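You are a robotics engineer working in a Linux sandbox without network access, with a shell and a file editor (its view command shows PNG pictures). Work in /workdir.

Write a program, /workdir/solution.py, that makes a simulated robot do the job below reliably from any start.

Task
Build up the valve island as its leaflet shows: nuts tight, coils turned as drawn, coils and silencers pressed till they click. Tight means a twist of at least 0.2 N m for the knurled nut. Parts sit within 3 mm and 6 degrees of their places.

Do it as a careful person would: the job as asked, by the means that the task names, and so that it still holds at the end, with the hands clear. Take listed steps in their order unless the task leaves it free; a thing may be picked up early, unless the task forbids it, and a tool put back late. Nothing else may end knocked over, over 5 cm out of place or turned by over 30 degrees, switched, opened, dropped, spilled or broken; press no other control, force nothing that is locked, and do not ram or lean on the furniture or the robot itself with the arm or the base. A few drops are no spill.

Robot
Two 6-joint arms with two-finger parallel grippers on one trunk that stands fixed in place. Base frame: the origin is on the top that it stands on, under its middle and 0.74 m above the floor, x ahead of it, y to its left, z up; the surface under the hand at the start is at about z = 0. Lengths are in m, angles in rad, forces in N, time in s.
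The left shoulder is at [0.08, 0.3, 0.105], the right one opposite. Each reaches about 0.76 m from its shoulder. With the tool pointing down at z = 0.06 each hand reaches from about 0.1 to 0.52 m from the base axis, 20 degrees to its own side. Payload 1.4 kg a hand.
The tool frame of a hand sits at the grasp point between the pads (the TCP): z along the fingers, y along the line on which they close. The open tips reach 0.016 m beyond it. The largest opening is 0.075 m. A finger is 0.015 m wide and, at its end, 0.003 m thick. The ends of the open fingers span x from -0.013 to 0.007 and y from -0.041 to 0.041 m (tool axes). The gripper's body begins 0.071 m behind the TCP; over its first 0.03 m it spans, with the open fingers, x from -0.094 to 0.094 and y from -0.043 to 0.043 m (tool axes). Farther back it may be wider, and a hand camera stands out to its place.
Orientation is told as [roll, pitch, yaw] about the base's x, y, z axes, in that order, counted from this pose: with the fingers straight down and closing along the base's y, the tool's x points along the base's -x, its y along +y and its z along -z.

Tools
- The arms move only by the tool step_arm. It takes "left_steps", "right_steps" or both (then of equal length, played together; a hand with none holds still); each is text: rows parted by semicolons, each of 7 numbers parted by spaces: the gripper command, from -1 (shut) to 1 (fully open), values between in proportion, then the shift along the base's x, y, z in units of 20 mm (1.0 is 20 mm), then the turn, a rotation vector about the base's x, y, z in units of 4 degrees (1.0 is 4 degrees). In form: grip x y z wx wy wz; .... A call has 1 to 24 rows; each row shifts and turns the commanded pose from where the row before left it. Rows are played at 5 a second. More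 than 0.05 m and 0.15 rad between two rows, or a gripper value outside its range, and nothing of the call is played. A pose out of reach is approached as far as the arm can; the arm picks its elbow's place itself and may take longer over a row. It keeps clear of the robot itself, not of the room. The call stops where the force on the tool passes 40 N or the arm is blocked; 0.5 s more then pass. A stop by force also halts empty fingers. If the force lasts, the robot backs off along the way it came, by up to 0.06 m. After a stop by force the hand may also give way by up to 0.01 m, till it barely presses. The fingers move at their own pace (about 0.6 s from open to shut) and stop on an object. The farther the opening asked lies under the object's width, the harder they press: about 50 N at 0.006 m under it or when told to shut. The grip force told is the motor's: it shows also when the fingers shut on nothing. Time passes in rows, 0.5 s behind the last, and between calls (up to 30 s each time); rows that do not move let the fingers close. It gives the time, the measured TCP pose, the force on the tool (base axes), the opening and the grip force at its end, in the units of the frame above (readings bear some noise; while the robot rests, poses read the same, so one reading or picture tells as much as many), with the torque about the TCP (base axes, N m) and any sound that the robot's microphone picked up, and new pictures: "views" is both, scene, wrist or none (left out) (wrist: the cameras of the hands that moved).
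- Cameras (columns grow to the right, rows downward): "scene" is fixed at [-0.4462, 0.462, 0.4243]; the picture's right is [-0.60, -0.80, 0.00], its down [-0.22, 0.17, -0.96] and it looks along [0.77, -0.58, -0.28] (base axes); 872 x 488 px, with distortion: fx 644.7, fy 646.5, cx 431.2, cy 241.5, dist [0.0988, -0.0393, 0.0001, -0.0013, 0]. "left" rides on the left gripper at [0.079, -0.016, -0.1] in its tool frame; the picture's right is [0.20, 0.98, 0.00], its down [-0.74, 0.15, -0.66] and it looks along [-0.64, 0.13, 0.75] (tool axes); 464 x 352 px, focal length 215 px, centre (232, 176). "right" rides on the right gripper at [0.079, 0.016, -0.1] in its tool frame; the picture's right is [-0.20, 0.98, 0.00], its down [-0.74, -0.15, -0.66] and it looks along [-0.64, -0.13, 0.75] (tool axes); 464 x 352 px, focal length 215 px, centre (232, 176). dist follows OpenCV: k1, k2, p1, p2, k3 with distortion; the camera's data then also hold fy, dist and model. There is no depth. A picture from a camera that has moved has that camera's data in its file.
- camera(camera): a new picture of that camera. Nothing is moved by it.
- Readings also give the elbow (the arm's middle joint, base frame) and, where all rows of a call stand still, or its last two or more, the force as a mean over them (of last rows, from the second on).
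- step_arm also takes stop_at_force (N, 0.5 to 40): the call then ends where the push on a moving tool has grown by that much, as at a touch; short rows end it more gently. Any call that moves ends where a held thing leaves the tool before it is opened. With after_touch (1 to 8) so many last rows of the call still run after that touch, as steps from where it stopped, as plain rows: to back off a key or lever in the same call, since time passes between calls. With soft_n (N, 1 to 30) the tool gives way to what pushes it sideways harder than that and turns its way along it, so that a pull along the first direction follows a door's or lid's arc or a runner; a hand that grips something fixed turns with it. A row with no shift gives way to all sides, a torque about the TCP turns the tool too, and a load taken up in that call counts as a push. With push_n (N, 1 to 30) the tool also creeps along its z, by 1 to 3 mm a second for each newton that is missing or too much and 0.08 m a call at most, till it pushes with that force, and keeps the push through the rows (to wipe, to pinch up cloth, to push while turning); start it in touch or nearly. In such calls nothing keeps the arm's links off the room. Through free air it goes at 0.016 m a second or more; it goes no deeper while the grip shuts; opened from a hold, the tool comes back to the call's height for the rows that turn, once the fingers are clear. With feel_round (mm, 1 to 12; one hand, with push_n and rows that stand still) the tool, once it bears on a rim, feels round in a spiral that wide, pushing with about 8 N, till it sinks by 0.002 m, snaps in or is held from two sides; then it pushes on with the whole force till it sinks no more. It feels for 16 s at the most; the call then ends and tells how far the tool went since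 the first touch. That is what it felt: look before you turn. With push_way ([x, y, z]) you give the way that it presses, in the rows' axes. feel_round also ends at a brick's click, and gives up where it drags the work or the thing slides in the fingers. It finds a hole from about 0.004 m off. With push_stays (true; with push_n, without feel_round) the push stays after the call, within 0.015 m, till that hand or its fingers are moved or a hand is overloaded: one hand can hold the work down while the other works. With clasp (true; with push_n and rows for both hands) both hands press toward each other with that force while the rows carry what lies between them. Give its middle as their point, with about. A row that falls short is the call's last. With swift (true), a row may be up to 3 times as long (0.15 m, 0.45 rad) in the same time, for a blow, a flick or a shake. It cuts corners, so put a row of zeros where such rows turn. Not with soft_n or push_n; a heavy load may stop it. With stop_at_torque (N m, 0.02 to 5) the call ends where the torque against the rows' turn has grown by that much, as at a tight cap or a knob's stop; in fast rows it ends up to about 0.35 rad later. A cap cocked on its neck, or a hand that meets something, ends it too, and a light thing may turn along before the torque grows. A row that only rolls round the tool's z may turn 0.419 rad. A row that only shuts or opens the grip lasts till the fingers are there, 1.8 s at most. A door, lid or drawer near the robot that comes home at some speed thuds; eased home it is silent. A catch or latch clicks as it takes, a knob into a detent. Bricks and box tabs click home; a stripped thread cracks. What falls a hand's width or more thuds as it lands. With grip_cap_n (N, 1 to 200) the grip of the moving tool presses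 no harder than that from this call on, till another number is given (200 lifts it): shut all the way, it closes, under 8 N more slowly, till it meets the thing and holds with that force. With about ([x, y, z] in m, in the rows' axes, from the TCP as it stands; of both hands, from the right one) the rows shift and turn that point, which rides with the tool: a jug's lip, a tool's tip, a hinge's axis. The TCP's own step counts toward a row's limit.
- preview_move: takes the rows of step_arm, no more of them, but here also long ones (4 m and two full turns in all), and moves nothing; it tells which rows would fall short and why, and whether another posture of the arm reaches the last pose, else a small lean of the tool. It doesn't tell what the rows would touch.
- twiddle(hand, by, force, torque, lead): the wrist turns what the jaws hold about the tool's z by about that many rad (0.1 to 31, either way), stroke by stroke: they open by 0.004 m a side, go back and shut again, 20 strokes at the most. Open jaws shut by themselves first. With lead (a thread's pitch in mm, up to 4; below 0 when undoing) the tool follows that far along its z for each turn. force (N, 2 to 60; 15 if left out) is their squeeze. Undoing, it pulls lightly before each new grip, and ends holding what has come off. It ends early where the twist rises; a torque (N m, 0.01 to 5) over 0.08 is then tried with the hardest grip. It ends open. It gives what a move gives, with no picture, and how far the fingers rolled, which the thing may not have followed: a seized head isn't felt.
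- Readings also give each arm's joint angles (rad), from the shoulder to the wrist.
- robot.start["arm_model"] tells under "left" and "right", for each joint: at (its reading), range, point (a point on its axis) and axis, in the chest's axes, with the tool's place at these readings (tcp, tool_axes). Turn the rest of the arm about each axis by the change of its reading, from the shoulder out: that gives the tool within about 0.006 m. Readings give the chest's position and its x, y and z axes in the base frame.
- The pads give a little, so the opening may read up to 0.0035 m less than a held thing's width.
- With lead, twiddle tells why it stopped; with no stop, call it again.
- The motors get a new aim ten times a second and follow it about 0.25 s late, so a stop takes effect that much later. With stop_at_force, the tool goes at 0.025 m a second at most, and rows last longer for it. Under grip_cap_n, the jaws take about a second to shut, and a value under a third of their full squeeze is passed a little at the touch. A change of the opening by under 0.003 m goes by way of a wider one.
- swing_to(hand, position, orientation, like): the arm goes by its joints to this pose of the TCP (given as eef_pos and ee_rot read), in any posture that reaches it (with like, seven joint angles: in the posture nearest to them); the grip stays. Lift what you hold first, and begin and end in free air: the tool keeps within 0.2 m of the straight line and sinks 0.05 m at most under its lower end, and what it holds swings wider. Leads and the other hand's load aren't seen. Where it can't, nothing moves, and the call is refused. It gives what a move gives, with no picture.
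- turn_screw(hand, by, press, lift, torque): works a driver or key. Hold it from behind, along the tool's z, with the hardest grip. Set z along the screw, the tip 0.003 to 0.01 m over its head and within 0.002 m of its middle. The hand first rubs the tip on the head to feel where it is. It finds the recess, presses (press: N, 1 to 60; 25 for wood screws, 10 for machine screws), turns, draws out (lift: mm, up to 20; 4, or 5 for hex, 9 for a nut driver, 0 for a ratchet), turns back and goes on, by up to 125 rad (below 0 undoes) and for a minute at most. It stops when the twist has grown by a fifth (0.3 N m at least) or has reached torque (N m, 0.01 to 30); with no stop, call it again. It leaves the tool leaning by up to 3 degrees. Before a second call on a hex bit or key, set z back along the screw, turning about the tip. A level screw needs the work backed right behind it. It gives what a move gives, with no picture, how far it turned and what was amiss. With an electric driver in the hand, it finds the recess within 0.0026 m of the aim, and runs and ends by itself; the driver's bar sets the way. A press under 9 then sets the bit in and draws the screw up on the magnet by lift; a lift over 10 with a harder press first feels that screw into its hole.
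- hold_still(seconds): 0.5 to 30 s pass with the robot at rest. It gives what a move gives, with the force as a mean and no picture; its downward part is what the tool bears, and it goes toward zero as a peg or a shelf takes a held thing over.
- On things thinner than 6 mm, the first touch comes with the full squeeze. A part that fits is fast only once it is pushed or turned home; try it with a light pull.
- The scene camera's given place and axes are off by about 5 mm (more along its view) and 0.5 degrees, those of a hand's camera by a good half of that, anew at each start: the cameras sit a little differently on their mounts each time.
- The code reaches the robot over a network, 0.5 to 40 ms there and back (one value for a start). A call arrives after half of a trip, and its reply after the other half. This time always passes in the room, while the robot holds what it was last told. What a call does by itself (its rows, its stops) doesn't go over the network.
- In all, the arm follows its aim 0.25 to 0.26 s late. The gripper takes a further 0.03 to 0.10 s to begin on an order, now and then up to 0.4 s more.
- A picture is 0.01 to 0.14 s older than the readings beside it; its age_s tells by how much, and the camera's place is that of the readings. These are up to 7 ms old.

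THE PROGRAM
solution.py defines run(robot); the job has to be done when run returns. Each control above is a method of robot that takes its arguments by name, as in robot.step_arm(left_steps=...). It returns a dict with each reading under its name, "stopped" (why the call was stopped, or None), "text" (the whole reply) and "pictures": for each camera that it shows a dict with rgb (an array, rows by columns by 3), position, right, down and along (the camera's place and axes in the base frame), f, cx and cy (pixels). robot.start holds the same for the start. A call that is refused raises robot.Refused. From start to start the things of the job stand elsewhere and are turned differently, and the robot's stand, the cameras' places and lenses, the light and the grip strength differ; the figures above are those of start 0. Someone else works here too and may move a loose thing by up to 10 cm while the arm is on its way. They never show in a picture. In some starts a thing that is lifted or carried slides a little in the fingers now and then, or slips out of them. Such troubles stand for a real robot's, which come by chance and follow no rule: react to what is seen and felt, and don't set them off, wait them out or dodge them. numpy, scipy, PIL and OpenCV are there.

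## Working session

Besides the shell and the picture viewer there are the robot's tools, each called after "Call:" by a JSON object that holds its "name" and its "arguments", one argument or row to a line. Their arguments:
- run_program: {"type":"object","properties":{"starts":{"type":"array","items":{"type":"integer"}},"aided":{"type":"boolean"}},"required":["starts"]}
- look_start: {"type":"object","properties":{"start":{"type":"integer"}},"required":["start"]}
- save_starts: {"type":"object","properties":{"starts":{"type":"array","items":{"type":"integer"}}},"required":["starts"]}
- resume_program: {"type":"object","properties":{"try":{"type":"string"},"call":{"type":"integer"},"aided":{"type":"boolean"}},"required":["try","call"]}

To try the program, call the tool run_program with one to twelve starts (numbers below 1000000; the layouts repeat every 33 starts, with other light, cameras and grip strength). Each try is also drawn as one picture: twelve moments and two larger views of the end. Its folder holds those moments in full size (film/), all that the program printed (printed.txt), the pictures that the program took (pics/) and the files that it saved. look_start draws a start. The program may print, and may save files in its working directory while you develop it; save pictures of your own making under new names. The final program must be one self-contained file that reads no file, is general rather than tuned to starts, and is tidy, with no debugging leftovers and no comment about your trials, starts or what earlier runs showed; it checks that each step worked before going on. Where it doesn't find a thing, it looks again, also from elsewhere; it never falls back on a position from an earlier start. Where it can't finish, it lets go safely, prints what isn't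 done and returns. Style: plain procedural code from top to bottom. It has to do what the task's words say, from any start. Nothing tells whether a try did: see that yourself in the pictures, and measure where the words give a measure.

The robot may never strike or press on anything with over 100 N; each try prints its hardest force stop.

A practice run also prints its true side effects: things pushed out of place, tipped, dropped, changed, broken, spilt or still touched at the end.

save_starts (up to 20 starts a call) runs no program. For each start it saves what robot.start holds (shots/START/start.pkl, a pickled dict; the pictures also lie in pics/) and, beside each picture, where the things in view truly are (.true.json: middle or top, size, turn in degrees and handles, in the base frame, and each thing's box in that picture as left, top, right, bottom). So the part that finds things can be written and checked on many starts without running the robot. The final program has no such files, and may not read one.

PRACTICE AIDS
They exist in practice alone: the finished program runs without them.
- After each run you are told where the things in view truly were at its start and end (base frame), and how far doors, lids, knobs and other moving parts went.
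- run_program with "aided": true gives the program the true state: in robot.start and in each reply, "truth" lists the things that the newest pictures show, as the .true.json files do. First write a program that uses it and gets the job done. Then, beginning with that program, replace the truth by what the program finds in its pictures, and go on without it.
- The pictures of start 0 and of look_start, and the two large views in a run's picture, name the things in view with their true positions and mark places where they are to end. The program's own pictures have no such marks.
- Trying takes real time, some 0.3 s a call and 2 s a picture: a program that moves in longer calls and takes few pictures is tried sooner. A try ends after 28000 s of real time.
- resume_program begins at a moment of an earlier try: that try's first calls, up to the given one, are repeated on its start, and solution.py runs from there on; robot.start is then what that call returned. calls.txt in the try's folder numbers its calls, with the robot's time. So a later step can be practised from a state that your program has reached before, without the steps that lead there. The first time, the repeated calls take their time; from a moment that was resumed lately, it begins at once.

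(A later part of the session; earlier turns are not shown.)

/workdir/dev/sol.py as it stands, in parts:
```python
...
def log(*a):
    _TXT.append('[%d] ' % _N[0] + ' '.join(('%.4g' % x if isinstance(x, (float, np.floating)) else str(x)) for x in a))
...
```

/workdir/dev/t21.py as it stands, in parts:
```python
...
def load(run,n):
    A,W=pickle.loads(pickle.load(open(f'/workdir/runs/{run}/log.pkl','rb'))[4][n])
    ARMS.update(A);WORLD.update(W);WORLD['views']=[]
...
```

```bash
cd /workdir; cat src/50_motion.py src/90_run.py
```

```text
# ---------------------------------------------------------------- room to move

def beads(a, b, radius, spacing):
    """Balls in a row from a to b (mm), as rows of x, y, z and radius in m."""
    n = int(norm(np.subtract(b, a)) / spacing) + 2
    return np.c_[np.linspace(a, b, n), np.full(n, radius)] / 1000


def placed(T, balls):
    return np.c_[apply(T, balls[:, :3]), balls[:, 3]]


POLE = np.vstack([beads((0, 0, 0), (0, 0, 25), 52, 25), beads((0, 0, 60), (-5, 0, 85), 40, 25),
                  beads((-10, 0, 110), (-200, 0, 600), 21, 25)])
UPPER_ARM = np.vstack([beads((0, 0, 0), (0, 0, 45), 44, 25), beads((0, 0, 70), (0, 0, 190), 34, 25),
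                       beads((0, 0, 215), (0, 0, 264), 46, 25)])
FOREARM = beads((45, 0, 55), (245, 0, 60), 35, 25)
WRIST = beads((45, 0, -30), (50, 0, -74), 38, 50)
FOOT_PLATES = shape(*[box(24, 96, y - 100, y + 100, 0, 3) for y in (-300, 300)])
FITTINGS = shape(box(-60, -46, -64, 64, -22, -6))
LEAFLET_STAND = shape(box(-9, 120, -220, 220, 0, 320))
LOOSE_TOP = 0.055
CELL = 0.01
GRID = np.stack(np.meshgrid(np.arange(-0.4, 1.0, CELL), np.arange(-1.1, 1.1, CELL), 0.0, indexing="ij"), -1)[:, :, 0]


def on_map(table, P):
    """What a map of the table holds under these points."""
    cells = np.rint((P[..., :2] - GRID[0, 0, :2]) / CELL).astype(int).clip(0, np.array(table.shape) - 1)
    return table[cells[..., 0], cells[..., 1]]


@functools.lru_cache(maxsize=256)
def hand_balls(hand, width):
    """Balls that cover the hand, its camera and its fingers."""
    half, s = max(43, width * 500 + 25) - 4, SIDE[hand]
    rail = [(-3, -half, 66), (92, -half, 66), (92, half, 66), (-3, half, 66)]
    rows = [beads(a, b, 4, 16) for a, b in zip(rail, rail[1:] + rail[:1])]
    rows += [beads((44, 0, 115), (44, 0, 190), 35, 40), beads((-86, -17 * s, 108), (-84, -17 * s, 110), 19, 9),
             beads((-65, -14 * s, 118), (0, 0, 145), 11, 25)]
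    for side in (-1, 1):
        y = side * (width * 500 + np.array([1, 2, 6.5, 23, 16]))
        rows += [beads(a, b, 1, 6) for a, b in (
            ((-6, y[1], -15), (8, y[1], -15)), ((-6, y[1], -15), (-6, y[2], 13)), ((-6, y[2], 13), (-6, y[3], 52)),
            ((8, y[1], -15), (31, y[2], 13)), ((31, y[2], 13), (48, y[4], 34)), ((48, y[4], 34), (72, y[3], 62)),
            ((9, y[0], -13), (72, y[0], 62)))]
    return np.vstack(rows)


def part_balls(kind):
    """Balls along the edges of a part."""
    rows = []
    for P in SHAPES[kind]["solids"]:
        if len(P) == 8:
            rows += [beads(P[i] * 1000, P[i | bit] * 1000, 0, 8) for i in range(8) for bit in (1, 2, 4) if not i & bit]
        else:
            rows.append(np.c_[P[::2], np.zeros(len(P) // 2)])
    return np.vstack(rows)


def arm_balls(hand, frames):
    """Balls that cover the arm's foot and its two long links."""
    foot = beads((60, 300 * SIDE[hand], 0), (60, 300 * SIDE[hand], 60), 38, 30)
    return foot, np.vstack([placed(frames[1], UPPER_ARM), placed(frames[2], FOREARM)])


def whole_arm(hand, q=None):
    frames = links(ARMS[hand]["base"], joints(hand) if q is None else q)
    return np.vstack([*arm_balls(hand, frames), placed(frames[3], WRIST), placed(frames[6], hand_balls(hand, OPEN))])


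def things(but=()):
    """What stands on the table, as pairs of pose and model."""
    out = [(part["pose"], SHAPES[part["kind"]]) for part in WORLD["parts"]
           if part["state"] in ("loose", "placed") and not any(part is other for other in but)]
    out += [(np.eye(4), FOOT_PLATES), (WORLD["manifold"], SHAPES["manifold"]), (WORLD["manifold"], FITTINGS),
            (WORLD["leaflet"], LEAFLET_STAND)]
    return [(T, model) for T, model in out if T is not None]


def boxes_round(but):
    """The boxes round the solids of all things but these, as box_gaps() takes them."""
    boxes = [(inv(T), P.min(0), P.max(0)) for T, model in things(but) for P in model["solids"]]
    into, low, high = (np.array(column) for column in zip(*boxes))
    return into[:, :3, :3].transpose(0, 2, 1), (into[:, :3, 3] - (low + high) / 2)[:, None], (high - low)[:, None] / 2


def box_gaps(boxes, P):
    """How far each point is from the nearest box; below zero inside one."""
    turn, offset, half = boxes
    beyond = np.abs(P @ turn + offset) - half
    return (norm(beyond.clip(0)) + beyond.max(2).clip(None, 0)).min(0)


def room(hand, width=None, but=(), floor=LOOSE_TOP, other=None):
    """Gathers what clearance() needs: the moving balls and all that they must keep off."""
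    arm, held = ARMS[hand], ARMS[hand]["held"]
    tool = hand_balls(hand, max(arm["width"], arm["grip"]) if width is None else width)
    if held:
        tool = np.vstack([tool, placed(held["in_hand"], part_balls(held["kind"]))])
    return {"hand": hand, "tool": tool, "opening": width, "floor": floor, "boxes": boxes_round(but),
            "fixed": np.vstack([POLE + (0, 0, 0, 0.004), whole_arm(OTHER[hand], other) + (0, 0, 0, 0.022)])}


def ball_gap(A, B):
    return (cdist(A[:, :3], B[:, :3]) - A[:, 3:] - B[:, 3]).min()


def clearance(space, q):
    """The least distance of the arm at these joint angles from anything else."""
    frames = links(ARMS[space["hand"]]["base"], q)
    tool = np.vstack([placed(frames[6], space["tool"]), placed(frames[3], WRIST)])
    foot, arm = arm_balls(space["hand"], frames)
    balls = np.vstack([tool, arm[5:]])
    gaps = box_gaps(space["boxes"], balls[:, :3]) - balls[:, 3]
    wrist_ahead = apply(inv(frames[0]), frames[4][:3, 3])[0] - 0.06
    return min(gaps.min(), ball_gap(balls, space["fixed"]), ball_gap(tool, np.vstack([foot, arm[:-4]])), wrist_ahead,
               (tool[:, 2] - tool[:, 3]).min() - space["floor"], (on_map(WORLD["open"], balls) - balls[:, 3]).min())


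def between(a, b, step):
    """Joint angles on the way from a to b, with the wrist's joints allowed longer steps."""
    return np.linspace(a, b, int(norm((b - a) * (1, 1, 1, 0.7, 0.6, 0.5)) / step) + 2)[1:]


def route(space, start, goal, margin):
    """Joint angles through which the arm gets from start to goal with room to spare, or None."""
    ends = [(q, clearance(space, q)) for q in (start, goal)]

    def free(q):
        return clearance(space, q) > min([margin] + [gap - 0.002 + 0.03 * norm(q - end) for end, gap in ends])

    def open_way(a, b):
        way = between(a, b, 0.035)
        return all(free(q) for q in way[2::5]) and all(free(q) for q in way)

    if open_way(start, goal):
        return [goal]
    chance = np.random.default_rng(0)
    trees = [[(start, [])], [(goal, [goal])]]
    for attempt in range(300):
        share = (0.5, 0.0, 1.0)[attempt % 3] if attempt < 12 else chance.uniform()
        q = start + share * (goal - start)
        lift = 0.08 * (attempt // 3 + 1) if attempt < 12 else chance.uniform(0, 0.4)
        q = q + lift * np.array([0, -0.6, -0.4, 0.6, 0, 0]) + chance.normal(0, 0.3 * (attempt >= 12), 6)
        q = q.clip(JOINT_LOW + 0.12, JOINT_HIGH - 0.12)
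        if not free(q) or tilt_of(forward(BASES["left"], q)) > 1.0:
            continue
        ways = [next((way for node, way in sorted(tree, key=lambda n: norm(n[0] - q))[:3] if open_way(node, q)), None)
                for tree in trees]
        if None not in ways:
            return ways[0] + [q] + ways[1][::-1]
        for tree, way in zip(trees, ways):
            if way is not None:
                tree.append((q, way + [q]))
    return None


# ---------------------------------------------------------------- moving

def rows(hand, path, opening):
    """The steps along a path, rounded as the robot takes them, and the pose that they lead to."""
    at, steps = path[0], []
    for T in path[1:]:
        step = np.round((T - at)[:3, 3] / 0.02, 2)
        turn = np.round(Rotation.from_matrix(T[:3, :3] @ at[:3, :3].T).as_rotvec(degrees=True) / 4, 2)
        at = frame(Rotation.from_rotvec(4 * turn, degrees=True).as_matrix() @ at[:3, :3], at[:3, 3] + 0.02 * step)
        steps.append(" ".join("%.2f" % v for v in (2 * opening / OPEN - 1, *step, *turn)))
    return {hand + "_steps": "; ".join(steps)}, at


def play(hand, aims, **options):
    """Sends the hand through these poses (as the motors read them); tells whether it ran to their end."""
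    arm, path = ARMS[hand], [ARMS[hand]["aim"]]
    for aim in aims:
        last, d = path[-1], delta(path[-1], aim)
        n = int(max(norm(d[:3]) / 0.045, norm(d[3:]) / 0.145)) + 1
        path += [moved(last, d * k / n) for k in range(1, n)] + [aim]
    for first in range(1, len(path), 24):
        steps, end = rows(hand, [arm["aim"]] + path[first:first + 24], arm["grip"])
        reply = note(WORLD["robot"].step_arm(**steps, **options))
        arm["aim"] = end
        WORLD["heard"] += str(reply.get("heard") or "")
        WORLD["popped"] |= "pop" in str(reply.get("heard"))
        log('play', hand, len(path[first:first + 24]), options, 'lag', mm(delta(arm['aim'], arm['read'])), 'F', arm['force'], 'T', arm['torque'], 'w', arm['width'], reply[hand + '_grasp_force'])  # DEV
        lag = norm(delta(arm["aim"], arm["read"]) * (1, 1, 1, 0.1, 0.1, 0.1))
        if reply["stopped"] or "out of reach" in reply["text"] or lag > 0.03:
            arm["aim"] = arm["read"]
            if reply["stopped"] or lag > 0.008:
                return False
    return True


def as_read(hand, T):
    """The pose that the motors read when the hand truly is at T."""
    q = inverse(ARMS[hand]["base"], T)
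    if np.isnan(q).any():
        return T @ inv(hand_pose(hand)) @ ARMS[hand]["read"]
    return forward(BASES[hand], q - ARMS[hand]["offsets"])


def leeway(hand, T):
    """How far the joints stay from their limits at one or many poses; below zero out of reach."""
    q = inverse(ARMS[hand]["base"], T)
    both = np.stack([q, q - ARMS[hand]["offsets"]])
    return np.nan_to_num(np.minimum(both - JOINT_LOW, JOINT_HIGH - both).min(axis=(0, -1)), nan=-1.0)


def posture(hand, T):
    return inverse(ARMS[hand]["base"], T)


def glide(hand, T, stride=0.02, **options):
    """Moves the hand straight to T."""
    start, goal = ARMS[hand]["aim"], as_read(hand, T)
    d = delta(start, goal)
    n = int(max(norm(d[:3]) / stride, norm(d[3:]) / 0.12)) + 1
    return play(hand, [moved(start, d * (k + 1) / n) for k in range(n)], **options)


def come_to_rest(hand):
    """In free air the hand rests about where it is told to; this corrects the record of that after a push."""
    arm = ARMS[hand]
    arm["aim"] = moved(arm["aim"], 0.6 * delta(arm["aim"], arm["read"]))


def over_foot_plate(hand, T, opening):
    """The robot keeps its hands 6 cm above the plates on which its arms stand."""
    P = placed(as_read(hand, T), hand_balls(hand, opening))[:, :3]
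    return np.all(np.abs(np.abs(P) - (0.06, 0.3, 0)) < (0.036, 0.1, 0.06), axis=1).any()


def berth(hand, poses, opening):
    """The robot keeps well off its own body. Asks it how much room it has to spare at these poses."""
    arm = ARMS[hand]
    if over_foot_plate(hand, poses[-1], opening):
        return -1.0
    park(OTHER[hand])
    if abs(arm["grip"] - opening) > 0.001 and not arm["held"]:
        grip(hand, opening)
    way = np.linspace(joints(hand), posture(hand, poses[0]), 4)[1:-1] - arm["offsets"]
    beside = [shift(x, y) @ poses[-1] for by in (0.004, 0.009) for x, y in ((by, 0), (0, by), (-by, 0), (0, -by))]
    path = [arm["aim"]] + [forward(BASES[hand], q) for q in way] + [as_read(hand, T) for T in [*poses, *beside]]
    text = WORLD["robot"].preview_move(**rows(hand, path, opening)[0])["text"]
    short = re.search(r"fall short: row ([\d, ]*\d).*robot's body", text)
    spare = [1.0] * len(way) + [-1.0] * len(poses) + [0.0042] * 4 + [0.0065] * 4
    return min(spare[int(row) - 1] for row in short.group(1).split(",")) if short else 1.0


def travel(hand, goal, margin=0.02):
    """Takes the arm to these joint angles round all that is in the way; tells whether it got there."""
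    arm = ARMS[hand]
    for _ in range(2):
        space, start = room(hand), joints(hand)
        stops = route(space, start, goal, margin) or route(space, start, goal, margin / 3)
        if stops is None:
            log('NO ROUTE', hand, start, goal)  # DEV
            return False
        way = np.vstack([between(a, b, 0.06) for a, b in zip([start] + stops, stops)])
        if play(hand, [forward(BASES[hand], q - arm["offsets"]) for q in way]):
            come_to_rest(hand)
            return True
        if arm["held"] and arm["width"] < 0.003:
            break
        margin += 0.02
    return False


def park(hand):
    return np.abs(joints(hand) - ARMS[hand]["parked"]).max() < 0.12 or travel(hand, ARMS[hand]["parked"])


def choose_parking(hand):
    """From now on the arm waits swung outward, as far as there is room for that."""
    space = room(hand)
    postures = [DRAWN_BACK + (SIDE[hand] * turn, 0, 0, 0, 0, 0) for turn in (0.2, 0.4, 0.6, 0.8)]
    for q in itertools.takewhile(lambda q: clearance(space, q) > 0.04, postures):
        ARMS[hand]["parked"] = q


def grip(hand, width, **options):
    ARMS[hand]["grip"] = min(max(width, 0.0), OPEN)
    return play(hand, [ARMS[hand]["aim"]], **options)


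# ---------------------------------------------------------------- the job

def leaflet_steps():
    """What goes where on the manifold, in the leaflet's order."""
    steps = [("valve", colour, (0, y, 0), colour + " valve") for colour, y in STATIONS.items()]
    steps += [("nut", "grey", (-14, y, 28), "nut of the %s valve" % colour) for colour, y in STATIONS.items()]
    steps += [("coil", "grey", (28, y, 28), "coil of the %s valve" % colour) for colour, y in STATIONS.items()]
    steps += [("silencer", "yellow", (0, 94 * side, -11), hand + " silencer") for hand, side in SIDE.items()]
    return [{"kind": kind, "colour": colour, "seat": shift(*np.array(at) / 1000), "name": name}
            for kind, colour, at, name in steps]


def open_steps():
    seats = [part["seat"] for part in WORLD["parts"] if part["state"] == "placed"]
    return [step for step in leaflet_steps() if not any(np.allclose(seat, step["seat"]) for seat in seats)]


def way_to_seat(part, step):
    return norm((part["pose"] - WORLD["manifold"] @ step["seat"])[:3, 3])


def move_aside(part):
    """Sets a loose part down on free table."""
    for _ in range(4):
        move = (part["state"] == "loose" or search(part)) and plan(part, None, stopovers(part))
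        if not move or carry_out(move):
            break


def make_way(steps):
    """Moves aside the parts that could no longer be picked up once the earlier ones are on the manifold."""
    real = WORLD["parts"]
    for part in [part for part in real if part["state"] == "loose" and part["kind"] in ("nut", "coil", "silencer")]:
        earlier = itertools.takewhile(lambda step: step["kind"] != part["kind"], steps)
        WORLD["parts"] = real + [dict(step, state="placed", pose=WORLD["manifold"] @ step["seat"]) for step in earlier]
        close = norm(place_of(part) - WORLD["manifold"][:3, 3]) < 0.15
        shut_in = close and (headroom(part) < 0.012 or not can_pick(part))
        WORLD["parts"] = real
        if shut_in:
            move_aside(part)


def put_back(hand, start):
    """Frees the hand of a part that can't be put where it should: where it came from, else on any free table."""
    part = ARMS[hand]["held"]
    for pose in ([] if on_island(start) else [start]) + open_places(hand, dict(part, pose=start), part["grasp"])[:3]:
        if still_held(hand):
            set_down(hand, pose, pose)
    if still_held(hand):
        glide(hand, shift(z=-hand_pose(hand)[2, 3]) @ hand_pose(hand), 0.005, stop_at_force=14)
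        let_go(hand, "lost")
        rise(hand, hand_pose(hand), 0.025, 0.065)


def carry_out(move, seat=None):
    """Picks the part up and sets it down or on its seat. What fails is noted, so that it is next tried otherwise."""
    hand, part, grasp = move["hand"], move["part"], move["grasp"]
    log('MOVE', part['kind'], hand, 'cost', move['cost'], 'last', move['last'], 'from', place_of(part) * 1e3, 'to', move['goal'][:3, 3] * 1e3, 'w', grasp['opening'], 'lean', np.degrees(np.arcsin(-(move['start'] @ grasp['pose'])[2, 0]))); snap()  # DEV
    part["pose"], popped = move["start"], WORLD["popped"]
    picked = pick(hand, part, grasp)
    if any(step["kind"] == part["kind"] and way_to_seat(part, step) < 0.006 for step in leaflet_steps()):
        WORLD["popped"] = popped
    if not picked:
        WORLD["failed"].append((hand, move["start"] @ grasp["pose"]))
        log('  PICK FAILED')  # DEV
        return False
    if put_on(hand, move["goal"], seat) if move["last"] else set_down(hand, move["goal"], move["rest"]):
        return True
    log('  PUT FAILED')  # DEV
    if ARMS[hand]["held"]:
        WORLD["failed"].append((hand, move["goal"] @ grasp["pose"]))
        put_back(hand, move["start"])
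    return False


def finish(part, hand=None):
    """Tightens a part that was just put on, if it is a nut, and checks by eye that it sits as drawn."""
    done = any(tighten(part) for _ in range(2)) if part["kind"] == "nut" else seen_seated(part, [look(hand)])
    log('  CHECK', done)  # DEV
    if not done:
        part["state"] = "lost"
    return done


def seen_seated(part, views):
    """Whether one of the views shows a placed part on its seat as drawn. If need be, two closer ones are added."""
    for k in range(len(views) + 2):
        if k >= len(views):
            earlier = [camera_pose(view) for view in views]
            views += filter(None, [look_at(nearer_hand(place_of(part)), place_of(part), 0.16, earlier)])
        if any(sits(off_seat(view, part)) for view in views[k:k + 1]):
            return True
    return False


def install(step):
    """Brings a part of the step's sort onto its seat, a stray one on the island first. Tells whether it did."""
    for _ in range(16):
        parts = [part for part in WORLD["parts"] if alike(part, step) and part["state"] != "placed"]
        if not all(part["state"] == "loose" or search(part) or search(part) for part in parts):
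            return False
        nearest = min(parts, key=lambda part: (not on_island(part["pose"]), way_to_seat(part, step)))
        if step["kind"] == "nut" and way_to_seat(nearest, step) < 0.01 and tilt_of(nearest["pose"]) < 0.15:
            nearest.update(state="placed", seat=step["seat"], pose=WORLD["manifold"] @ step["seat"])
            if finish(nearest):
                return True
            continue
        move = next_move([nearest] if on_island(nearest["pose"]) else parts, step["seat"])
        if move is None:
            log('NOTE no move', step['name'], [(p['state'], p['pose'] is not None and place_of(p) * 1e3) for p in parts])  # DEV
            return False
        if carry_out(move, step["seat"]) and move["last"] and finish(move["part"], move["hand"]):
            return True
    return False


def inspect():
    """Looks over the coils and silencers. Those out of place, or all if one was heard to pop, are put on anew."""
    views, popped, WORLD["popped"] = [], WORLD["popped"], False
    for part in WORLD["parts"]:
        if part["kind"] in ("coil", "silencer"):
            part["state"] = "lost" if not seen_seated(part, views) else "loose" if popped else "placed"
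    log('NOTE inspected', len(views), popped, [step['name'] for step in open_steps()])  # DEV


def build():
    survey()
    if WORLD["manifold"] is None:
        print("The manifold was not found.")
        return
    find_leaflet()
    map_table()
    for fallen in (False, True):
        take_stock(WORLD["views"], fallen)
    for hand in SIDE:
        choose_parking(hand)
    make_way(leaflet_steps())
    for _ in range(3):
        if not open_steps() or not all(install(step) for step in open_steps()):
            break
        inspect()
    for hand in SIDE:
        park(hand)


def run(robot):
    begin(robot)
    WORLD["parts"] = [{"kind": step["kind"], "colour": step["colour"], "state": "lost", "pose": None}
                      for step in leaflet_steps() + [{"kind": "stand", "colour": "grey"}]]
    try:
        build()
    except robot.Refused as refusal:
        print("The robot refused a call:", refusal)
        for hand in filter(still_held, SIDE):
            put_back(hand, ARMS[hand]["held"]["pose"])
    steps = open_steps()
    print("Not done: " + ", ".join(step["name"] for step in steps) if steps else "The valve island is built.")
```

```bash
cd /workdir; cat src/80_handle.py
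```

```text
# ---------------------------------------------------------------- picking up and setting down

def among_things(part):
    """The part's model, with the things round it as further solids that can hide its edges."""
    model, place = SHAPES[part["kind"]], np.r_[middle(part["kind"]), 1]
    planes = [E @ inv(T) @ part["pose"] for T, other in things([part]) for E in other["planes"]]
    return dict(model, planes=model["planes"] + [E for E in planes if (E @ place).max() < 0.12])


def share_in_view(part, camera):
    """How much of the part's edges the other things leave for a camera to see."""
    eye = apply(inv(part["pose"]), camera[:3, 3])
    return len(outline(among_things(part), eye, 0.002)[0]) / len(outline(SHAPES[part["kind"]], eye, 0.002)[0])


def fit_near(view, part):
    """Fits a part that lies within a centimetre of its recorded pose. Its weight tells how well it suits the view."""
    kind, camera, model = part["kind"], camera_pose(view), among_things(part)
    flat, place = settled(kind, part["pose"]), place_of(part)
    expected, rock = (part["pose"], 3.0) if flat is None else (flat, 0.5)
    lever, ray = twists(expected, shift(*place)), apply(inv(camera), place)
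    covariance = lever @ spread(8, 8, 4, rock, rock, 10) @ lever.T

    def merit(found):
        jump = norm(np.cross(apply(found["pose"], middle(kind)), ray)) / norm(ray)
        return found["count"] / (found["points"] + 10) * found["seen"] ** 0.5 - 1000 * jump ** 2

    starts = [(shift(*(by * ray)), (4, 3, 2, 2)) for by in (0, -0.03, 0.03)]
    starts += [(shift(*by), (5, 3, 2, 2)) for by in itertools.product((-0.01, -0.005, 0, 0.005, 0.01), repeat=2)]
    found = max((fit(view["image"], view["mask"], model, start @ inv(camera) @ part["pose"], covariance, reaches,
                     inv(camera) @ expected) for start, reaches in starts), key=merit)
    return dict(found, weight=(merit(found) - 0.25) * explained(view, view["mask"], kind, found["pose"]))


def see_again(view, part):
    """Corrects the record of a loose part from a close view; tells whether it lies about as it was thought to."""
    kind, camera = part["kind"], camera_pose(view)
    if share_in_view(part, camera) < 0.5:
        log('  again hidden')  # DEV
        return True
    found = fit_near(view, part)
    log('  again', kind, mm(delta(part['pose'], camera @ found['pose'])), 'score', found['score'], 'seen', found['seen']); show('again', view, found)  # DEV
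    if kind == "nut":
        other = fit_near(view, dict(part, pose=part["pose"] @ upside_down(kind)))
        if other["score"] > 0.6 and other["weight"] > 1.25 * found["weight"]:
            log('  NOTE flipped', other['weight'], found['weight'])  # DEV
            part["pose"] = camera @ other["pose"]
            return False
    if found["score"] < 0.45 or found["count"] < 20:
        part["state"] = "lost"
        return False
    part["pose"] = moved(part["pose"], delta(part["pose"], camera @ found["pose"]) * telling(kind))
    return True


def holds(hand, width, slack=0.004):
    return abs(ARMS[hand]["width"] + 0.001 - width) < slack


def fit_held(view, least_gain):
    """Finds how the held part sits in the fingers; tells whether it is seen there.

    It is taken to have slid where that raises the fit's score by the least gain or more.
    """
    arm = ARMS[view["hand"]]
    part, into = arm["held"], inv(arm["mount"])
    lever = twists(part["gripped"], inv(PINCH))
    roll = 1.5 if part["kind"] == "silencer" else 0.5

    def fit_from(start, expected, slack):
        covariance = lever @ spread(slack, 0.5, slack, roll, 2 * slack, 0.5) @ lever.T
        return fit(view["image"], view["mask"], SHAPES[part["kind"]], into @ start, covariance, (6, 4, 3, 2, 2),
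                   into @ expected)

    found = fit_from(part["in_hand"], part["gripped"], 1.0)
    if found["score"] + least_gain < 0.92:
        starts = [inv(PINCH) @ frame(ry(a), (x, 0, z)) @ PINCH @ part["gripped"]
                  for a in (-0.25, 0, 0.25) for x in (-0.005, 0, 0.005) for z in (-0.009, -0.004, 0, 0.004)]
        slid = max((fit_from(start, start, 4.0) for start in starts), key=lambda f: f["score"])
        if slid["score"] > max(0.5, found["score"] + least_gain):
            log('  SLID from', found['score'])  # DEV
            found, part["gripped"] = slid, arm["mount"] @ slid["pose"]
    log('  held', mm(delta(inv(arm['mount'] @ found['pose']), inv(part['in_hand']))), found['score'], found['count']); view['fit'] = found  # DEV
    part["in_hand"] = arm["mount"] @ found["pose"]
    return found["score"] > 0.4


def let_go(hand, state):
    """Opens the fingers; what they held is then in this state."""
    part, ARMS[hand]["held"] = ARMS[hand]["held"], None
    part.update(state=state, pose=hand_pose(hand) @ part["in_hand"])
    grip(hand, part["grasp"]["opening"])


def still_held(hand):
    """Tells whether a part is in the fingers; if it has slipped out, its place is unknown."""
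    if ARMS[hand]["held"] and ARMS[hand]["width"] < 0.003:
        log('  SLIPPED', hand_pose(hand)[:3, 3] * 1e3)  # DEV
        let_go(hand, "lost")
    return ARMS[hand]["held"] is not None


def rise(hand, T, near, hover):
    """Lifts the hand from wherever it is over T, first straight up."""
    here = hand_pose(hand)
    low = shift(z=max(0.0, T[2, 3] + near - here[2, 3])) @ here
    high = above(hand, low, max(0.0, T[2, 3] + hover - low[2, 3]))
    for goal, stride in ((low, 0.008), (high, 0.02)):
        if not np.isnan(goal).any() and glide(hand, goal, stride):
            come_to_rest(hand)


def fly_over(hand, T, height):
    goal = above(hand, T, height)
    return leeway(hand, goal) > 0 and park(OTHER[hand]) and travel(hand, posture(hand, goal))


def push(hand, force, count, **options):
    """Presses straight down with this force for so many rows."""
    play(hand, [ARMS[hand]["aim"]] * count, push_n=force, push_way=[0, 0, -1], **options)
    ARMS[hand]["aim"] = ARMS[hand]["read"]


def has_room(hand, part, grasp, T):
    space = dict(grasp_room(hand, part, grasp), floor=-0.002)
    return leeway(hand, T) > 0 and clearance(space, posture(hand, T)) > -0.004


def close_on(hand, part, grasp):
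    """Shuts the fingers on a part; opens them again unless they meet the width that they should."""
    arm, off = ARMS[hand], delta(hand_pose(hand), part["pose"] @ grasp["pose"])
    grip(hand, 0.0, grip_cap_n=200)
    if holds(hand, grasp["width"], grasp["slack"]):
        in_hand = moved(np.eye(4), off * (1, 0, 1, 0, 1, 0)) @ inv(grasp["pose"])
        part.update(state="held", grasp=grasp, in_hand=in_hand, gripped=in_hand)
        arm["held"] = part
    else:
        log('  NOTE width', arm['width'], grasp['width'])  # DEV
        part["state"] = "lost"
        grip(hand, grasp["opening"])


def pick(hand, part, grasp):
    """Picks a part up, looking again on the way down; tells whether the hand has it."""
    arm, (near, hover) = ARMS[hand], heights(part["kind"], part["pose"])
    arm["grip"], T = grasp["opening"], part["pose"] @ grasp["pose"]
    if not fly_over(hand, T, hover):
        return False
    for height in (near, 0.0, 0.0, None):
        if not see_again(look(hand), part):
            break
        T = part["pose"] @ grasp["pose"]
        off = norm((hand_pose(hand) - T)[:3, 3])
        if off < (0.0045 if height is None else 0.0018):
            close_on(hand, part, grasp)
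            break
        if off < 0.01:
            come_to_rest(hand)
        if height is None or not has_room(hand, part, grasp, T):
            break
        if not glide(hand, shift(z=height) @ T, 0.008, stop_at_force=18) and hand_pose(hand)[2, 3] > T[2, 3] + 0.008:
            break
    if arm["held"] and not on_island(part["pose"]) and headroom(part) < 0.003:
        away = WORLD["manifold"][:2, 0] * np.sign(apply(inv(WORLD["manifold"]), place_of(part))[0])
        glide(hand, shift(*0.025 * away, 0.005) @ T, 0.005, stop_at_force=18)
    rise(hand, T, near, hover)
    if still_held(hand) and hand_pose(hand)[2, 3] < T[2, 3] + near / 2:
        log('  NOTE stuck')  # DEV
        let_go(hand, "lost")
        rise(hand, T, near, hover)
    return still_held(hand)


def set_down(hand, pose, lying):
    """Lowers the held part at this pose till it touches, and lets go. It should then lie so; tells whether it does."""
    part = ARMS[hand]["held"]
    near, hover = heights(part["kind"], pose)
    pose = shift(z=lowest(part["kind"], lying) - lowest(part["kind"], pose)) @ pose
    T = pose @ inv(part["in_hand"])
    arrived = fly_over(hand, T, hover)
    if not still_held(hand) or not arrived:
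        return False
    sure = fit_held(look(hand), 0.12) and has_room(hand, part, part["grasp"], pose @ inv(part["in_hand"]))
    T = pose @ inv(part["in_hand"]) if sure else T
    if all(glide(hand, shift(z=height) @ T, 0.005, stop_at_force=14) for height in (near, 0.002)):
        push(hand, 4, 6)
    log('  down', sure, mm(delta(T, hand_pose(hand))), ARMS[hand]['force'])  # DEV
    if still_held(hand):
        sure = sure and hand_pose(hand)[2, 3] < T[2, 3] + 0.01 and settled(part["kind"], lying) is not None
        let_go(hand, "loose" if sure else "lost")
        part["pose"] = lying
    rise(hand, T, near, hover)
    return part["state"] == "loose"


# ---------------------------------------------------------------- fitting parts to the island

THREAD_START, LEAD = 0.0074, 0.000195
MOST_LAG = np.array([0.005, 0.005, 0.005, 0.03, 0.03, 0.03])


def shifted_piece(piece, by):
    if piece[0] == "box":
        return "box", piece[1] + by, piece[2] + by
    return (piece[0], *np.add(piece[1:], (*by, by[2], 0, 0) if piece[0] != "ring" else (*by, 0)))


def island_shape(but=None):
    """The manifold with the parts that are on it."""
    return shape(*SHAPES["manifold"]["pieces"],
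                 *[shifted_piece(piece, part["seat"][:3, 3]) for part in WORLD["parts"]
                   if part["state"] == "placed" and part is not but for piece in SHAPES[part["kind"]]["pieces"]])


def fit_island(view, seat, mask, but=None):
    """The manifold's pose in the camera's frame, from its edges and those of the parts on it."""
    model, lever = island_shape(but), twists(np.eye(4), seat)
    expected = inv(camera_pose(view)) @ WORLD["manifold"]
    covariance = lever @ spread(1.5, 1.5, 1.0, 0.4, 0.4, 0.4) @ lever.T
    found = max((fit(view["image"], mask, model, expected @ shift(x, y), covariance, (5, 3, 2, 2), expected)
                 for x, y in ((0, 0), (0.003, 0), (-0.003, 0), (0, 0.003), (0, -0.003))), key=lambda f: f["score"])
    log('  island', mm(delta(expected @ seat, found['pose'] @ seat)), found['score'], found['count']); show('island', view, found, view.get('fit'))  # DEV
    return found["pose"] if found["score"] > 0.5 and found["count"] > 50 else expected


def sight_seat(hand, seat, least_gain=0.27):
    """Where the hand's camera sees the seat, and with it how the part is held; None if the part isn't seen."""
    arm, part, view = ARMS[hand], ARMS[hand]["held"], look(hand)
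    if not fit_held(view, least_gain):
        return None
    figure = paint(np.zeros(SIZE, np.uint8), SHAPES[part["kind"]]["solids"], inv(arm["mount"]) @ part["in_hand"])
    return camera_pose(view) @ fit_island(view, seat, view["mask"] | grown(figure, 3)) @ seat


def line_up(hand, seat, gaps):
    """Steers the held part by eye down through these gaps over its stud, pin or hole.

    Gives the pose that the hand must be sent to for the seat and the way still to go; None if the part is gone.
    """
    arm, part = ARMS[hand], ARMS[hand]["held"]
    goal, lag = sight_seat(hand, seat, 0.14), np.zeros(6)
    for gap in gaps if goal is not None else ():
        T = goal @ inv(part["in_hand"])
        over = shift(z=ENTRY[part["kind"]] + gap) @ T
        arrived = glide(hand, moved(over, lag), 0.01, stop_at_force=18)
        seen = sight_seat(hand, seat) if still_held(hand) and arrived else None
        if seen is None:
            break
        lag = (lag + 0.5 * delta(hand_pose(hand), over)).clip(-MOST_LAG, MOST_LAG)
        goal = moved(goal, 0.6 * delta(goal, seen))
        off = delta(seen, hand_pose(hand) @ part["in_hand"]) * telling(part["kind"])
        log('  error', mm(off), 'lag', mm(lag))  # DEV
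        if gap == gaps[-1] or gap < 0.004 and norm(off[:2]) < 0.0008 and norm(off[3:]) < 0.025:
            return moved(goal @ inv(part["in_hand"]), lag), off[2]
    return None


def learn_from_stall(hand, seat):
    """A part that stands on the rim has a known height, which tells how far from the camera it is held."""
    arm, part, seen = ARMS[hand], ARMS[hand]["held"], sight_seat(hand, seat)
    if seen is not None:
        into, ray = inv(seen) @ hand_pose(hand), (part["in_hand"] - arm["mount"])[:3, 3]
        step = ray * (ENTRY[part["kind"]] - 0.0005 - (into @ part["in_hand"])[2, 3]) / (into[2, :3] @ ray)
        log('  STALL', mm(delta(seen, hand_pose(hand) @ part['in_hand'])), step * 1e3)  # DEV
        if norm(step) < 0.006:
            part["in_hand"] = part["gripped"] = shift(*step) @ part["in_hand"]


def lower_in(hand, kind, T, way, feel):
    """Lowers the lined-up part onto its seat and presses it home; tells whether it got there."""
    rests_at = THREAD_START if kind == "nut" else 0.0
    WORLD["heard"], home = "", hand_pose(hand)[2, 3] - way + rests_at
    on_rim = max(0.0025, (ENTRY[kind] - rests_at) / 2)

    def short():
        return hand_pose(hand)[2, 3] - home

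    glide(hand, shift(z=rests_at) @ T, 0.002, stop_at_force=12)
    log('  lowered', short() * 1e3, WORLD['heard'])  # DEV
    if feel and short() > on_rim and still_held(hand):
        push(hand, 12, 4, feel_round=3)
        log('  FELT', mm(delta(T, hand_pose(hand))), WORLD['heard'])  # DEV
        glide(hand, shift(z=-max(0.0, short())) @ hand_pose(hand), 0.002, stop_at_force=12)
    if short() > on_rim or not still_held(hand):
        return False
    for force in {"valve": (8,), "nut": (4,)}.get(kind, (18, 27)):
        push(hand, force, 6)
        log('  pushed', short() * 1e3, WORLD['heard'], ARMS[hand]['force'])  # DEV
        if "snap" in WORLD["heard"] or short() > 0.0025 or not still_held(hand):
            break
    return short() < 0.0025 if kind in ("valve", "nut") else "snap" in WORLD["heard"]


def put_on(hand, pose, seat):
    """Carries the held part to its seat and sets it in at this pose; tells whether that worked."""
    part, turned = ARMS[hand]["held"], inv(WORLD["manifold"]) @ pose
    (near, hover), T = heights(part["kind"], pose), pose @ inv(part["in_hand"])
    arrived = fly_over(hand, T, hover)
    if not still_held(hand) or not arrived:
        return False
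    for attempt in range(4):
        lined_up = line_up(hand, turned, (0.008, 0.003, 0.0024, 0.002, 0.0016))
        if not lined_up:
            break
        if lower_in(hand, part["kind"], *lined_up, feel=attempt == 2):
            let_go(hand, "placed")
            part.update(seat=seat, pose=WORLD["manifold"] @ seat)
        if not still_held(hand):
            break
        learn_from_stall(hand, turned)
        rise(hand, T, near - 0.002, near + 0.002)
        if not still_held(hand):
            break
    rise(hand, T, near, hover)
    still_held(hand)
    return part["state"] == "placed"


def off_seat(view, part, height=0.0):
    """How far a placed part is seen to be from its seat, or None if it is not seen there."""
    kind, camera, model = part["kind"], camera_pose(view), among_things(part)
    own = paint(np.zeros(SIZE, np.uint8), model["solids"], inv(camera) @ part["pose"] @ shift(z=height))
    X = fit_island(view, part["seat"], view["mask"] | grown(own, 5), part) @ part["seat"]
    view["seat height"] = (camera @ X)[2, 3]
    covariance = spread(0.3, 0.3, 1, 1, 1, 0.01 if kind in ROUND else 4)
    found = max((fit(view["image"], view["mask"], model, X @ shift(z=z), covariance, (4, 3, 2, 2))
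                 for z in (0, 0.003, 0.006, 0.009, 0.012)),
                key=lambda f: f["score"] - 15 * abs(delta(X, f["pose"])[2] - height))
    log('  OFF SEAT', kind, mm(delta(X, found['pose'])), found['score'], found['count']); show('seat', view, found)  # DEV
    return delta(X, found["pose"]) if found["score"] > 0.45 else None


def sits(off):
    return off is not None and norm(off[:2]) < 0.002 and -0.003 < off[2] < 0.0025 and norm(off[3:]) < np.radians(5)


# ---------------------------------------------------------------- tightening a nut

STROKE_OPENING = 0.036


def best_stroke(part):
    """The hand, the grasp and the span of turns (high to low) with which a nut on its stud is best turned."""
    options = []
    for hand, lean in itertools.product(SIDE, (0, -0.15, 0.15, -0.3, -0.45)):
        grasp = frame(ry(lean), (0, 0, 0.012 + 0.006 * abs(lean))) @ PINCH
        space, (x, y, _) = grasp_room(hand, part, {"opening": STROKE_OPENING}), part["pose"][:3, 3] - BASES[hand]

        def free(a):
            T = part["pose"] @ frame(rz(a)) @ grasp
            return (leeway(hand, np.array([T, shift(z=0.01) @ T])).min() > 0.06
                    and clearance(space, posture(hand, shift(z=0.003) @ T)) > 0.005)

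        turns = np.arctan2(y, x) - yaw_of(part["pose"]) + np.linspace(1.65, -1.65, 34)
        for span in (list(run) for ok, run in itertools.groupby(turns, free) if ok):
            if len(span) > 4:
                entry = max(span, key=lambda a: elbow_room(space, part["pose"] @ frame(rz(a), (0, 0, 0.015)) @ grasp,
                                                           0.008, 0.035) - 0.001 * abs(a - np.mean(span)))
                options.append((len(span) * (1 - 1.5 * abs(lean)), hand, grasp, span[0], span[-1], entry))
    return max(options, key=lambda option: option[0])[1:] if options else None


def tighten(part):
    """Runs a nut down its stud stroke by stroke and twists it tight; tells whether it is down and tight."""
    stroke = best_stroke(part)
    if stroke is None:
        return False
    hand, grasp, first, last, entry = stroke
    arm, axis = ARMS[hand], part["pose"]
    log('  strokes', hand, first, last, entry, np.degrees(tilt_of(grasp)))  # DEV

    def angle():
        return entry + yaw_of(inv(axis @ frame(rz(entry))) @ hand_pose(hand) @ inv(grasp))

    def turn(to, step, lead=0.0, **options):
        start = angle()
        turns = np.linspace(start, to, int(abs(to - start) / step) + 2)[1:]
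        return play(hand, [as_read(hand, axis @ frame(rz(a), (0, 0, max(0.0, height + (a - start) * lead))) @ grasp)
                           for a in turns], **options)

    arm["grip"], T = 0.045, axis @ frame(rz(entry)) @ grasp
    if not fly_over(hand, T, 0.05):
        return False
    glide(hand, shift(z=0.025) @ T)
    come_to_rest(hand)
    view = look(hand)
    off, tight = off_seat(view, part, THREAD_START), False
    axis = shift(z=view["seat height"] - axis[2, 3]) @ axis
    T = axis @ frame(rz(entry)) @ grasp
    if off is not None and off[2] > -0.003:
        arm["grip"], height = STROKE_OPENING, np.clip(off[2], 0.0, THREAD_START)
        glide(hand, shift(z=height) @ T, 0.005, stop_at_force=25)
        for _ in range(int(55 / (first - last)) + 2):
            if not turn(first, 0.14, stop_at_torque=0.6):
                break
            grip(hand, 0.0, grip_cap_n=30)
            if not holds(hand, 0.026):
                break
            snug = not turn(last, 0.14, LEAD, stop_at_torque=0.2) or arm["torque"][2] > 0.16
            height = max(0.0, height - (first - angle()) * LEAD)
            log('  stroke', snug, height * 1e3, angle(), arm['torque'], arm['force'])  # DEV
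            if snug:
                grip(hand, STROKE_OPENING)
                turn(min(first, entry + 0.2), 0.14)
                grip(hand, 0.0, grip_cap_n=45)
                turn(angle() - 0.4, 0.05)
                tight = arm["torque"][2] > 0.32
                log('  TWIST', arm['torque'], arm['force'], arm['width'])  # DEV
            grip(hand, STROKE_OPENING)
            if tight:
                break
        grip(hand, STROKE_OPENING, grip_cap_n=200)
        turn(entry, 0.14)
    glide(hand, shift(z=0.025) @ T, 0.008)
    off = off_seat(look(hand), part)
    rise(hand, T, 0.025, 0.05)
    return tight and sits(off)
```

```bash
cd /workdir; ls runs/034_start72 | tail -30; cat > /tmp/a.py <<'E'
import pickle,numpy as np
np.set_printoptions(precision=3,suppress=True,linewidth=200)
st,L,A,W,S=pickle.load(open('/workdir/runs/034_start72/log.pkl','rb'))
for n,name,args,r in L:
    if 973<=n<=991:
        print(n,name,r.get('left_eef_pos'),r.get('left_ee_rot'),r.get('left_joint angles'),r.get('left_ft_force'))
        if n in (986,987,989): print(r['text'][:600]); print(args)
print(W['manifold'],W['leaflet'])
E
python3 /tmp/a.py; grep -n "JOINT_LOW\|JOINT_HIGH" src/10_geometry.py | head
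```

```text
v0864_again.jpg
v0904_again.jpg
v0906_again.jpg
v0908_again.jpg
v0914_island.jpg
v0916_island.jpg
v0918_island.jpg
v0924_island.jpg
v0924_seat.jpg
v0927_again.jpg
v0929_again.jpg
v0931_again.jpg
v0946_again.jpg
v0948_again.jpg
v0950_again.jpg
v0952_again.jpg
v0964_again.jpg
v0966_again.jpg
v0968_again.jpg
v0970_again.jpg
v0976_island.jpg
v0978_island.jpg
v0980_island.jpg
v0982_island.jpg
v0988_island.jpg
v0988_seat.jpg
v0990_island.jpg
v0990_seat.jpg
v0992_island.jpg
v0992_seat.jpg
973 step_arm [0.2677, -0.1372, 0.0996] [-0.072, -0.759, -1.668] [1.002, 0.435, 0.0, 1.51, 0.597, 1.07, -0.536] [0.9, -0.8, -3.2]
974 step_arm [0.3172, 0.0615, 0.1371] [0.356, 0.871, -2.438] [1.216, 0.162, 0.0, 2.007, 0.836, 2.487, -1.456] [0.2, -2.4, 0.1]
975 step_arm [0.3153, 0.0615, 0.0961] [0.265, 0.892, -2.51] [1.223, 0.258, 0.0, 2.066, 0.75, 2.489, -1.447] [-0.4, 0.0, 1.2]
976 camera None None None None
977 step_arm [0.3141, 0.0571, 0.0771] [0.262, 0.909, -2.517] [1.234, 0.319, 0.0, 2.084, 0.686, 2.506, -1.436] [0.7, 1.6, 0.5]
978 camera None None None None
979 step_arm [0.314, 0.0568, 0.072] [0.272, 0.918, -2.508] [1.237, 0.333, 0.0, 2.094, 0.661, 2.515, -1.433] [-0.1, 0.5, 0.8]
980 camera None None None None
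981 step_arm [0.3124, 0.0564, 0.0715] [0.272, 0.918, -2.51] [1.243, 0.333, 0.0, 2.098, 0.661, 2.515, -1.428] [0.5, -1.8, -0.7]
982 camera None None None None
983 step_arm [0.313, 0.0572, 0.0604] [0.288, 0.926, -2.496] [1.241, 0.361, 0.0, 2.122, 0.602, 2.527, -1.428] [-1.0, 1.0, 2.5]
984 step_arm [0.3132, 0.0588, 0.0555] [0.31, 0.992, -2.477] [1.25, 0.403, 0.0, 2.14, 0.564, 2.592, -1.415] [-13.5, -0.6, 27.4]
985 step_arm [0.3148, 0.0544, 0.0551] [0.344, 0.979, -2.456] [1.25, 0.403, 0.0, 2.138, 0.532, 2.587, -1.428] [-11.3, -4.3, 24.2]
986 step_arm [0.3147, 0.0522, 0.0583] [0.319, 0.922, -2.478] [1.243, 0.37, 0.0, 2.122, 0.565, 2.527, -1.438] [0.0, 2.9, 0.1]
clock: 1666.5
left_eef_pos: [0.3147, 0.0522, 0.0583]
left_ee_rot: [0.319, 0.922, -2.478]
left_ft_force: [0.0, 2.9, 0.1]
left_torque: [-0.01, -0.07, -0.04]
left_width: 0.0285
left_grasp_force: 0.0
left_joint angles: [1.243, 0.37, 0.0, 2.122, 0.565, 2.527, -1.438]
left_elbow: [0.097, 0.191, 0.351]
right_eef_pos: [0.2591, -0.2903, 0.2237]
right_ee_rot: [0.061, -0.421, -0.052]
right_ft_force: [0.7, 0.3, -0.1]
right_torque: [0.03, 0.03, 0.01]
right_width: 0.036
right_grasp_force: 0.2
right_joint angles: [0.005, -0.408, 0.0, 1.752, 1.374, 1.534, 0.054]
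right_elbow: [-0.0252, -0.3001, 0.347]
left joi
{'left_steps': '-0.25 0.03 -0.07 0.33 -0.11 -0.01 -0.04; -0.25 0.02 -0.08 0.34 -0.11 -0.01 -0.03; -0.25 0.03 -0.07 0.33 -0.11 -0.00 -0.04'}
987 step_arm [0.3149, 0.0535, 0.0851] [0.325, 0.941, -2.473] [1.244, 0.314, 0.0, 2.084, 0.668, 2.546, -1.435] [0.6, -1.3, -0.1]
clock: 1667.4
left_eef_pos: [0.3149, 0.0535, 0.0851]
left_ee_rot: [0.325, 0.941, -2.473]
left_ft_force: [0.6, -1.3, -0.1]
left_torque: [-0.02, 0.06, 0.0]
left_width: 0.0285
left_grasp_force: 0.0
left_joint angles: [1.244, 0.314, 0.0, 2.084, 0.668, 2.546, -1.435]
left_elbow: [0.0929, 0.2041, 0.356]
right_eef_pos: [0.259, -0.2903, 0.2237]
right_ee_rot: [0.061, -0.421, -0.052]
right_ft_force: [-0.1, 0.0, 1.1]
right_torque: [-0.03, 0.02, 0.04]
right_width: 0.036
right_grasp_force: 0.0
right_joint angles: [0.005, -0.408, 0.0, 1.752, 1.374, 1.534, 0.054]
right_elbow: [-0.0252, -0.3001, 0.347]
left j
{'left_steps': '-0.25 0.00 0.03 0.76 0.10 -0.23 0.01; -0.25 0.00 0.04 0.75 0.11 -0.23 0.01'}
988 camera None None None None
989 step_arm [0.3802, 0.0173, 0.1452] [0.335, 0.263, -2.616] [0.899, 0.211, 0.0, 1.637, 0.918, 1.766, -1.801] [2.0, -1.8, 1.0]
clock: 1671.5
left_eef_pos: [0.3802, 0.0173, 0.1452]
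left_ee_rot: [0.335, 0.263, -2.616]
left_ft_force: [2.0, -1.8, 1.0]
left_torque: [0.03, 0.03, 0.05]
left_width: 0.075
left_grasp_force: 0.0
left_joint angles: [0.899, 0.211, 0.0, 1.637, 0.918, 1.766, -1.801]
left_elbow: [0.1071, 0.2408, 0.363]
right_eef_pos: [0.259, -0.2903, 0.2237]
right_ee_rot: [0.061, -0.421, -0.052]
right_ft_force: [0.1, -0.1, -0.5]
right_torque: [0.01, -0.01, 0.03]
right_width: 0.036
right_grasp_force: 0.0
right_joint angles: [0.005, -0.408, 0.0, 1.754, 1.374, 1.534, 0.054]
right_elbow: [-0.0252, -0.3001, 0.347]
left jo
{'left_steps': '1.00 0.29 -0.16 -0.17 -0.35 0.92 0.05; 1.00 0.27 -0.14 0.06 -0.29 0.70 0.03; 1.00 0.27 -0.15 0.09 -0.31 0.68 0.00; 1.00 0.25 -0.14 0.12 -0.34 0.66 -0.03; 1.00 0.25 -0.15 0.14 -0.36 0.63 -0.06; 1.00 0.24 -0.14 0.18 -0.39 0.61 -0.09; 1.00 0.24 -0.15 0.21 -0.41 0.58 -0.11; 1.00 0.22 -0.14 0.24 -0.43 0.55 -0.14; 1.00 0.22 -0.13 0.27 -0.45 0.52 -0.17; 1.00 0.21 -0.14 0.30 -0.47 0.49 -0.19; 1.00 0.20 -0.12 0.33 -0.50 0.45 -0.21; 1.00 0.19 -0.12 0.37 -0.51 0.42 -0.23; 1.00 0.18 -0.11 0.40 -0.52 0.39 -0.25; 1.00 0.17 -0.10 0.44 -0.54 0.35 -0.27'}
990 camera None None None None
991 step_arm [0.3585, 0.09, 0.1398] [0.089, -0.176, -1.702] [0.667, 0.291, 0.0, 1.419, 1.264, 1.466, -1.018] [-2.4, 1.8, -1.7]
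[[ 0.003  1.     0.     0.434]
 [-1.     0.003  0.     0.06 ]
 [ 0.     0.     1.     0.032]
 [ 0.     0.     0.     1.   ]] None
22:JOINT_LOW = np.array([-2.2, -0.85, 0.45, -1.535, -1.535, -2.059])
23:JOINT_HIGH = np.array([2.2, 2.059, 3.054, 1.535, 1.535, 2.059])
```

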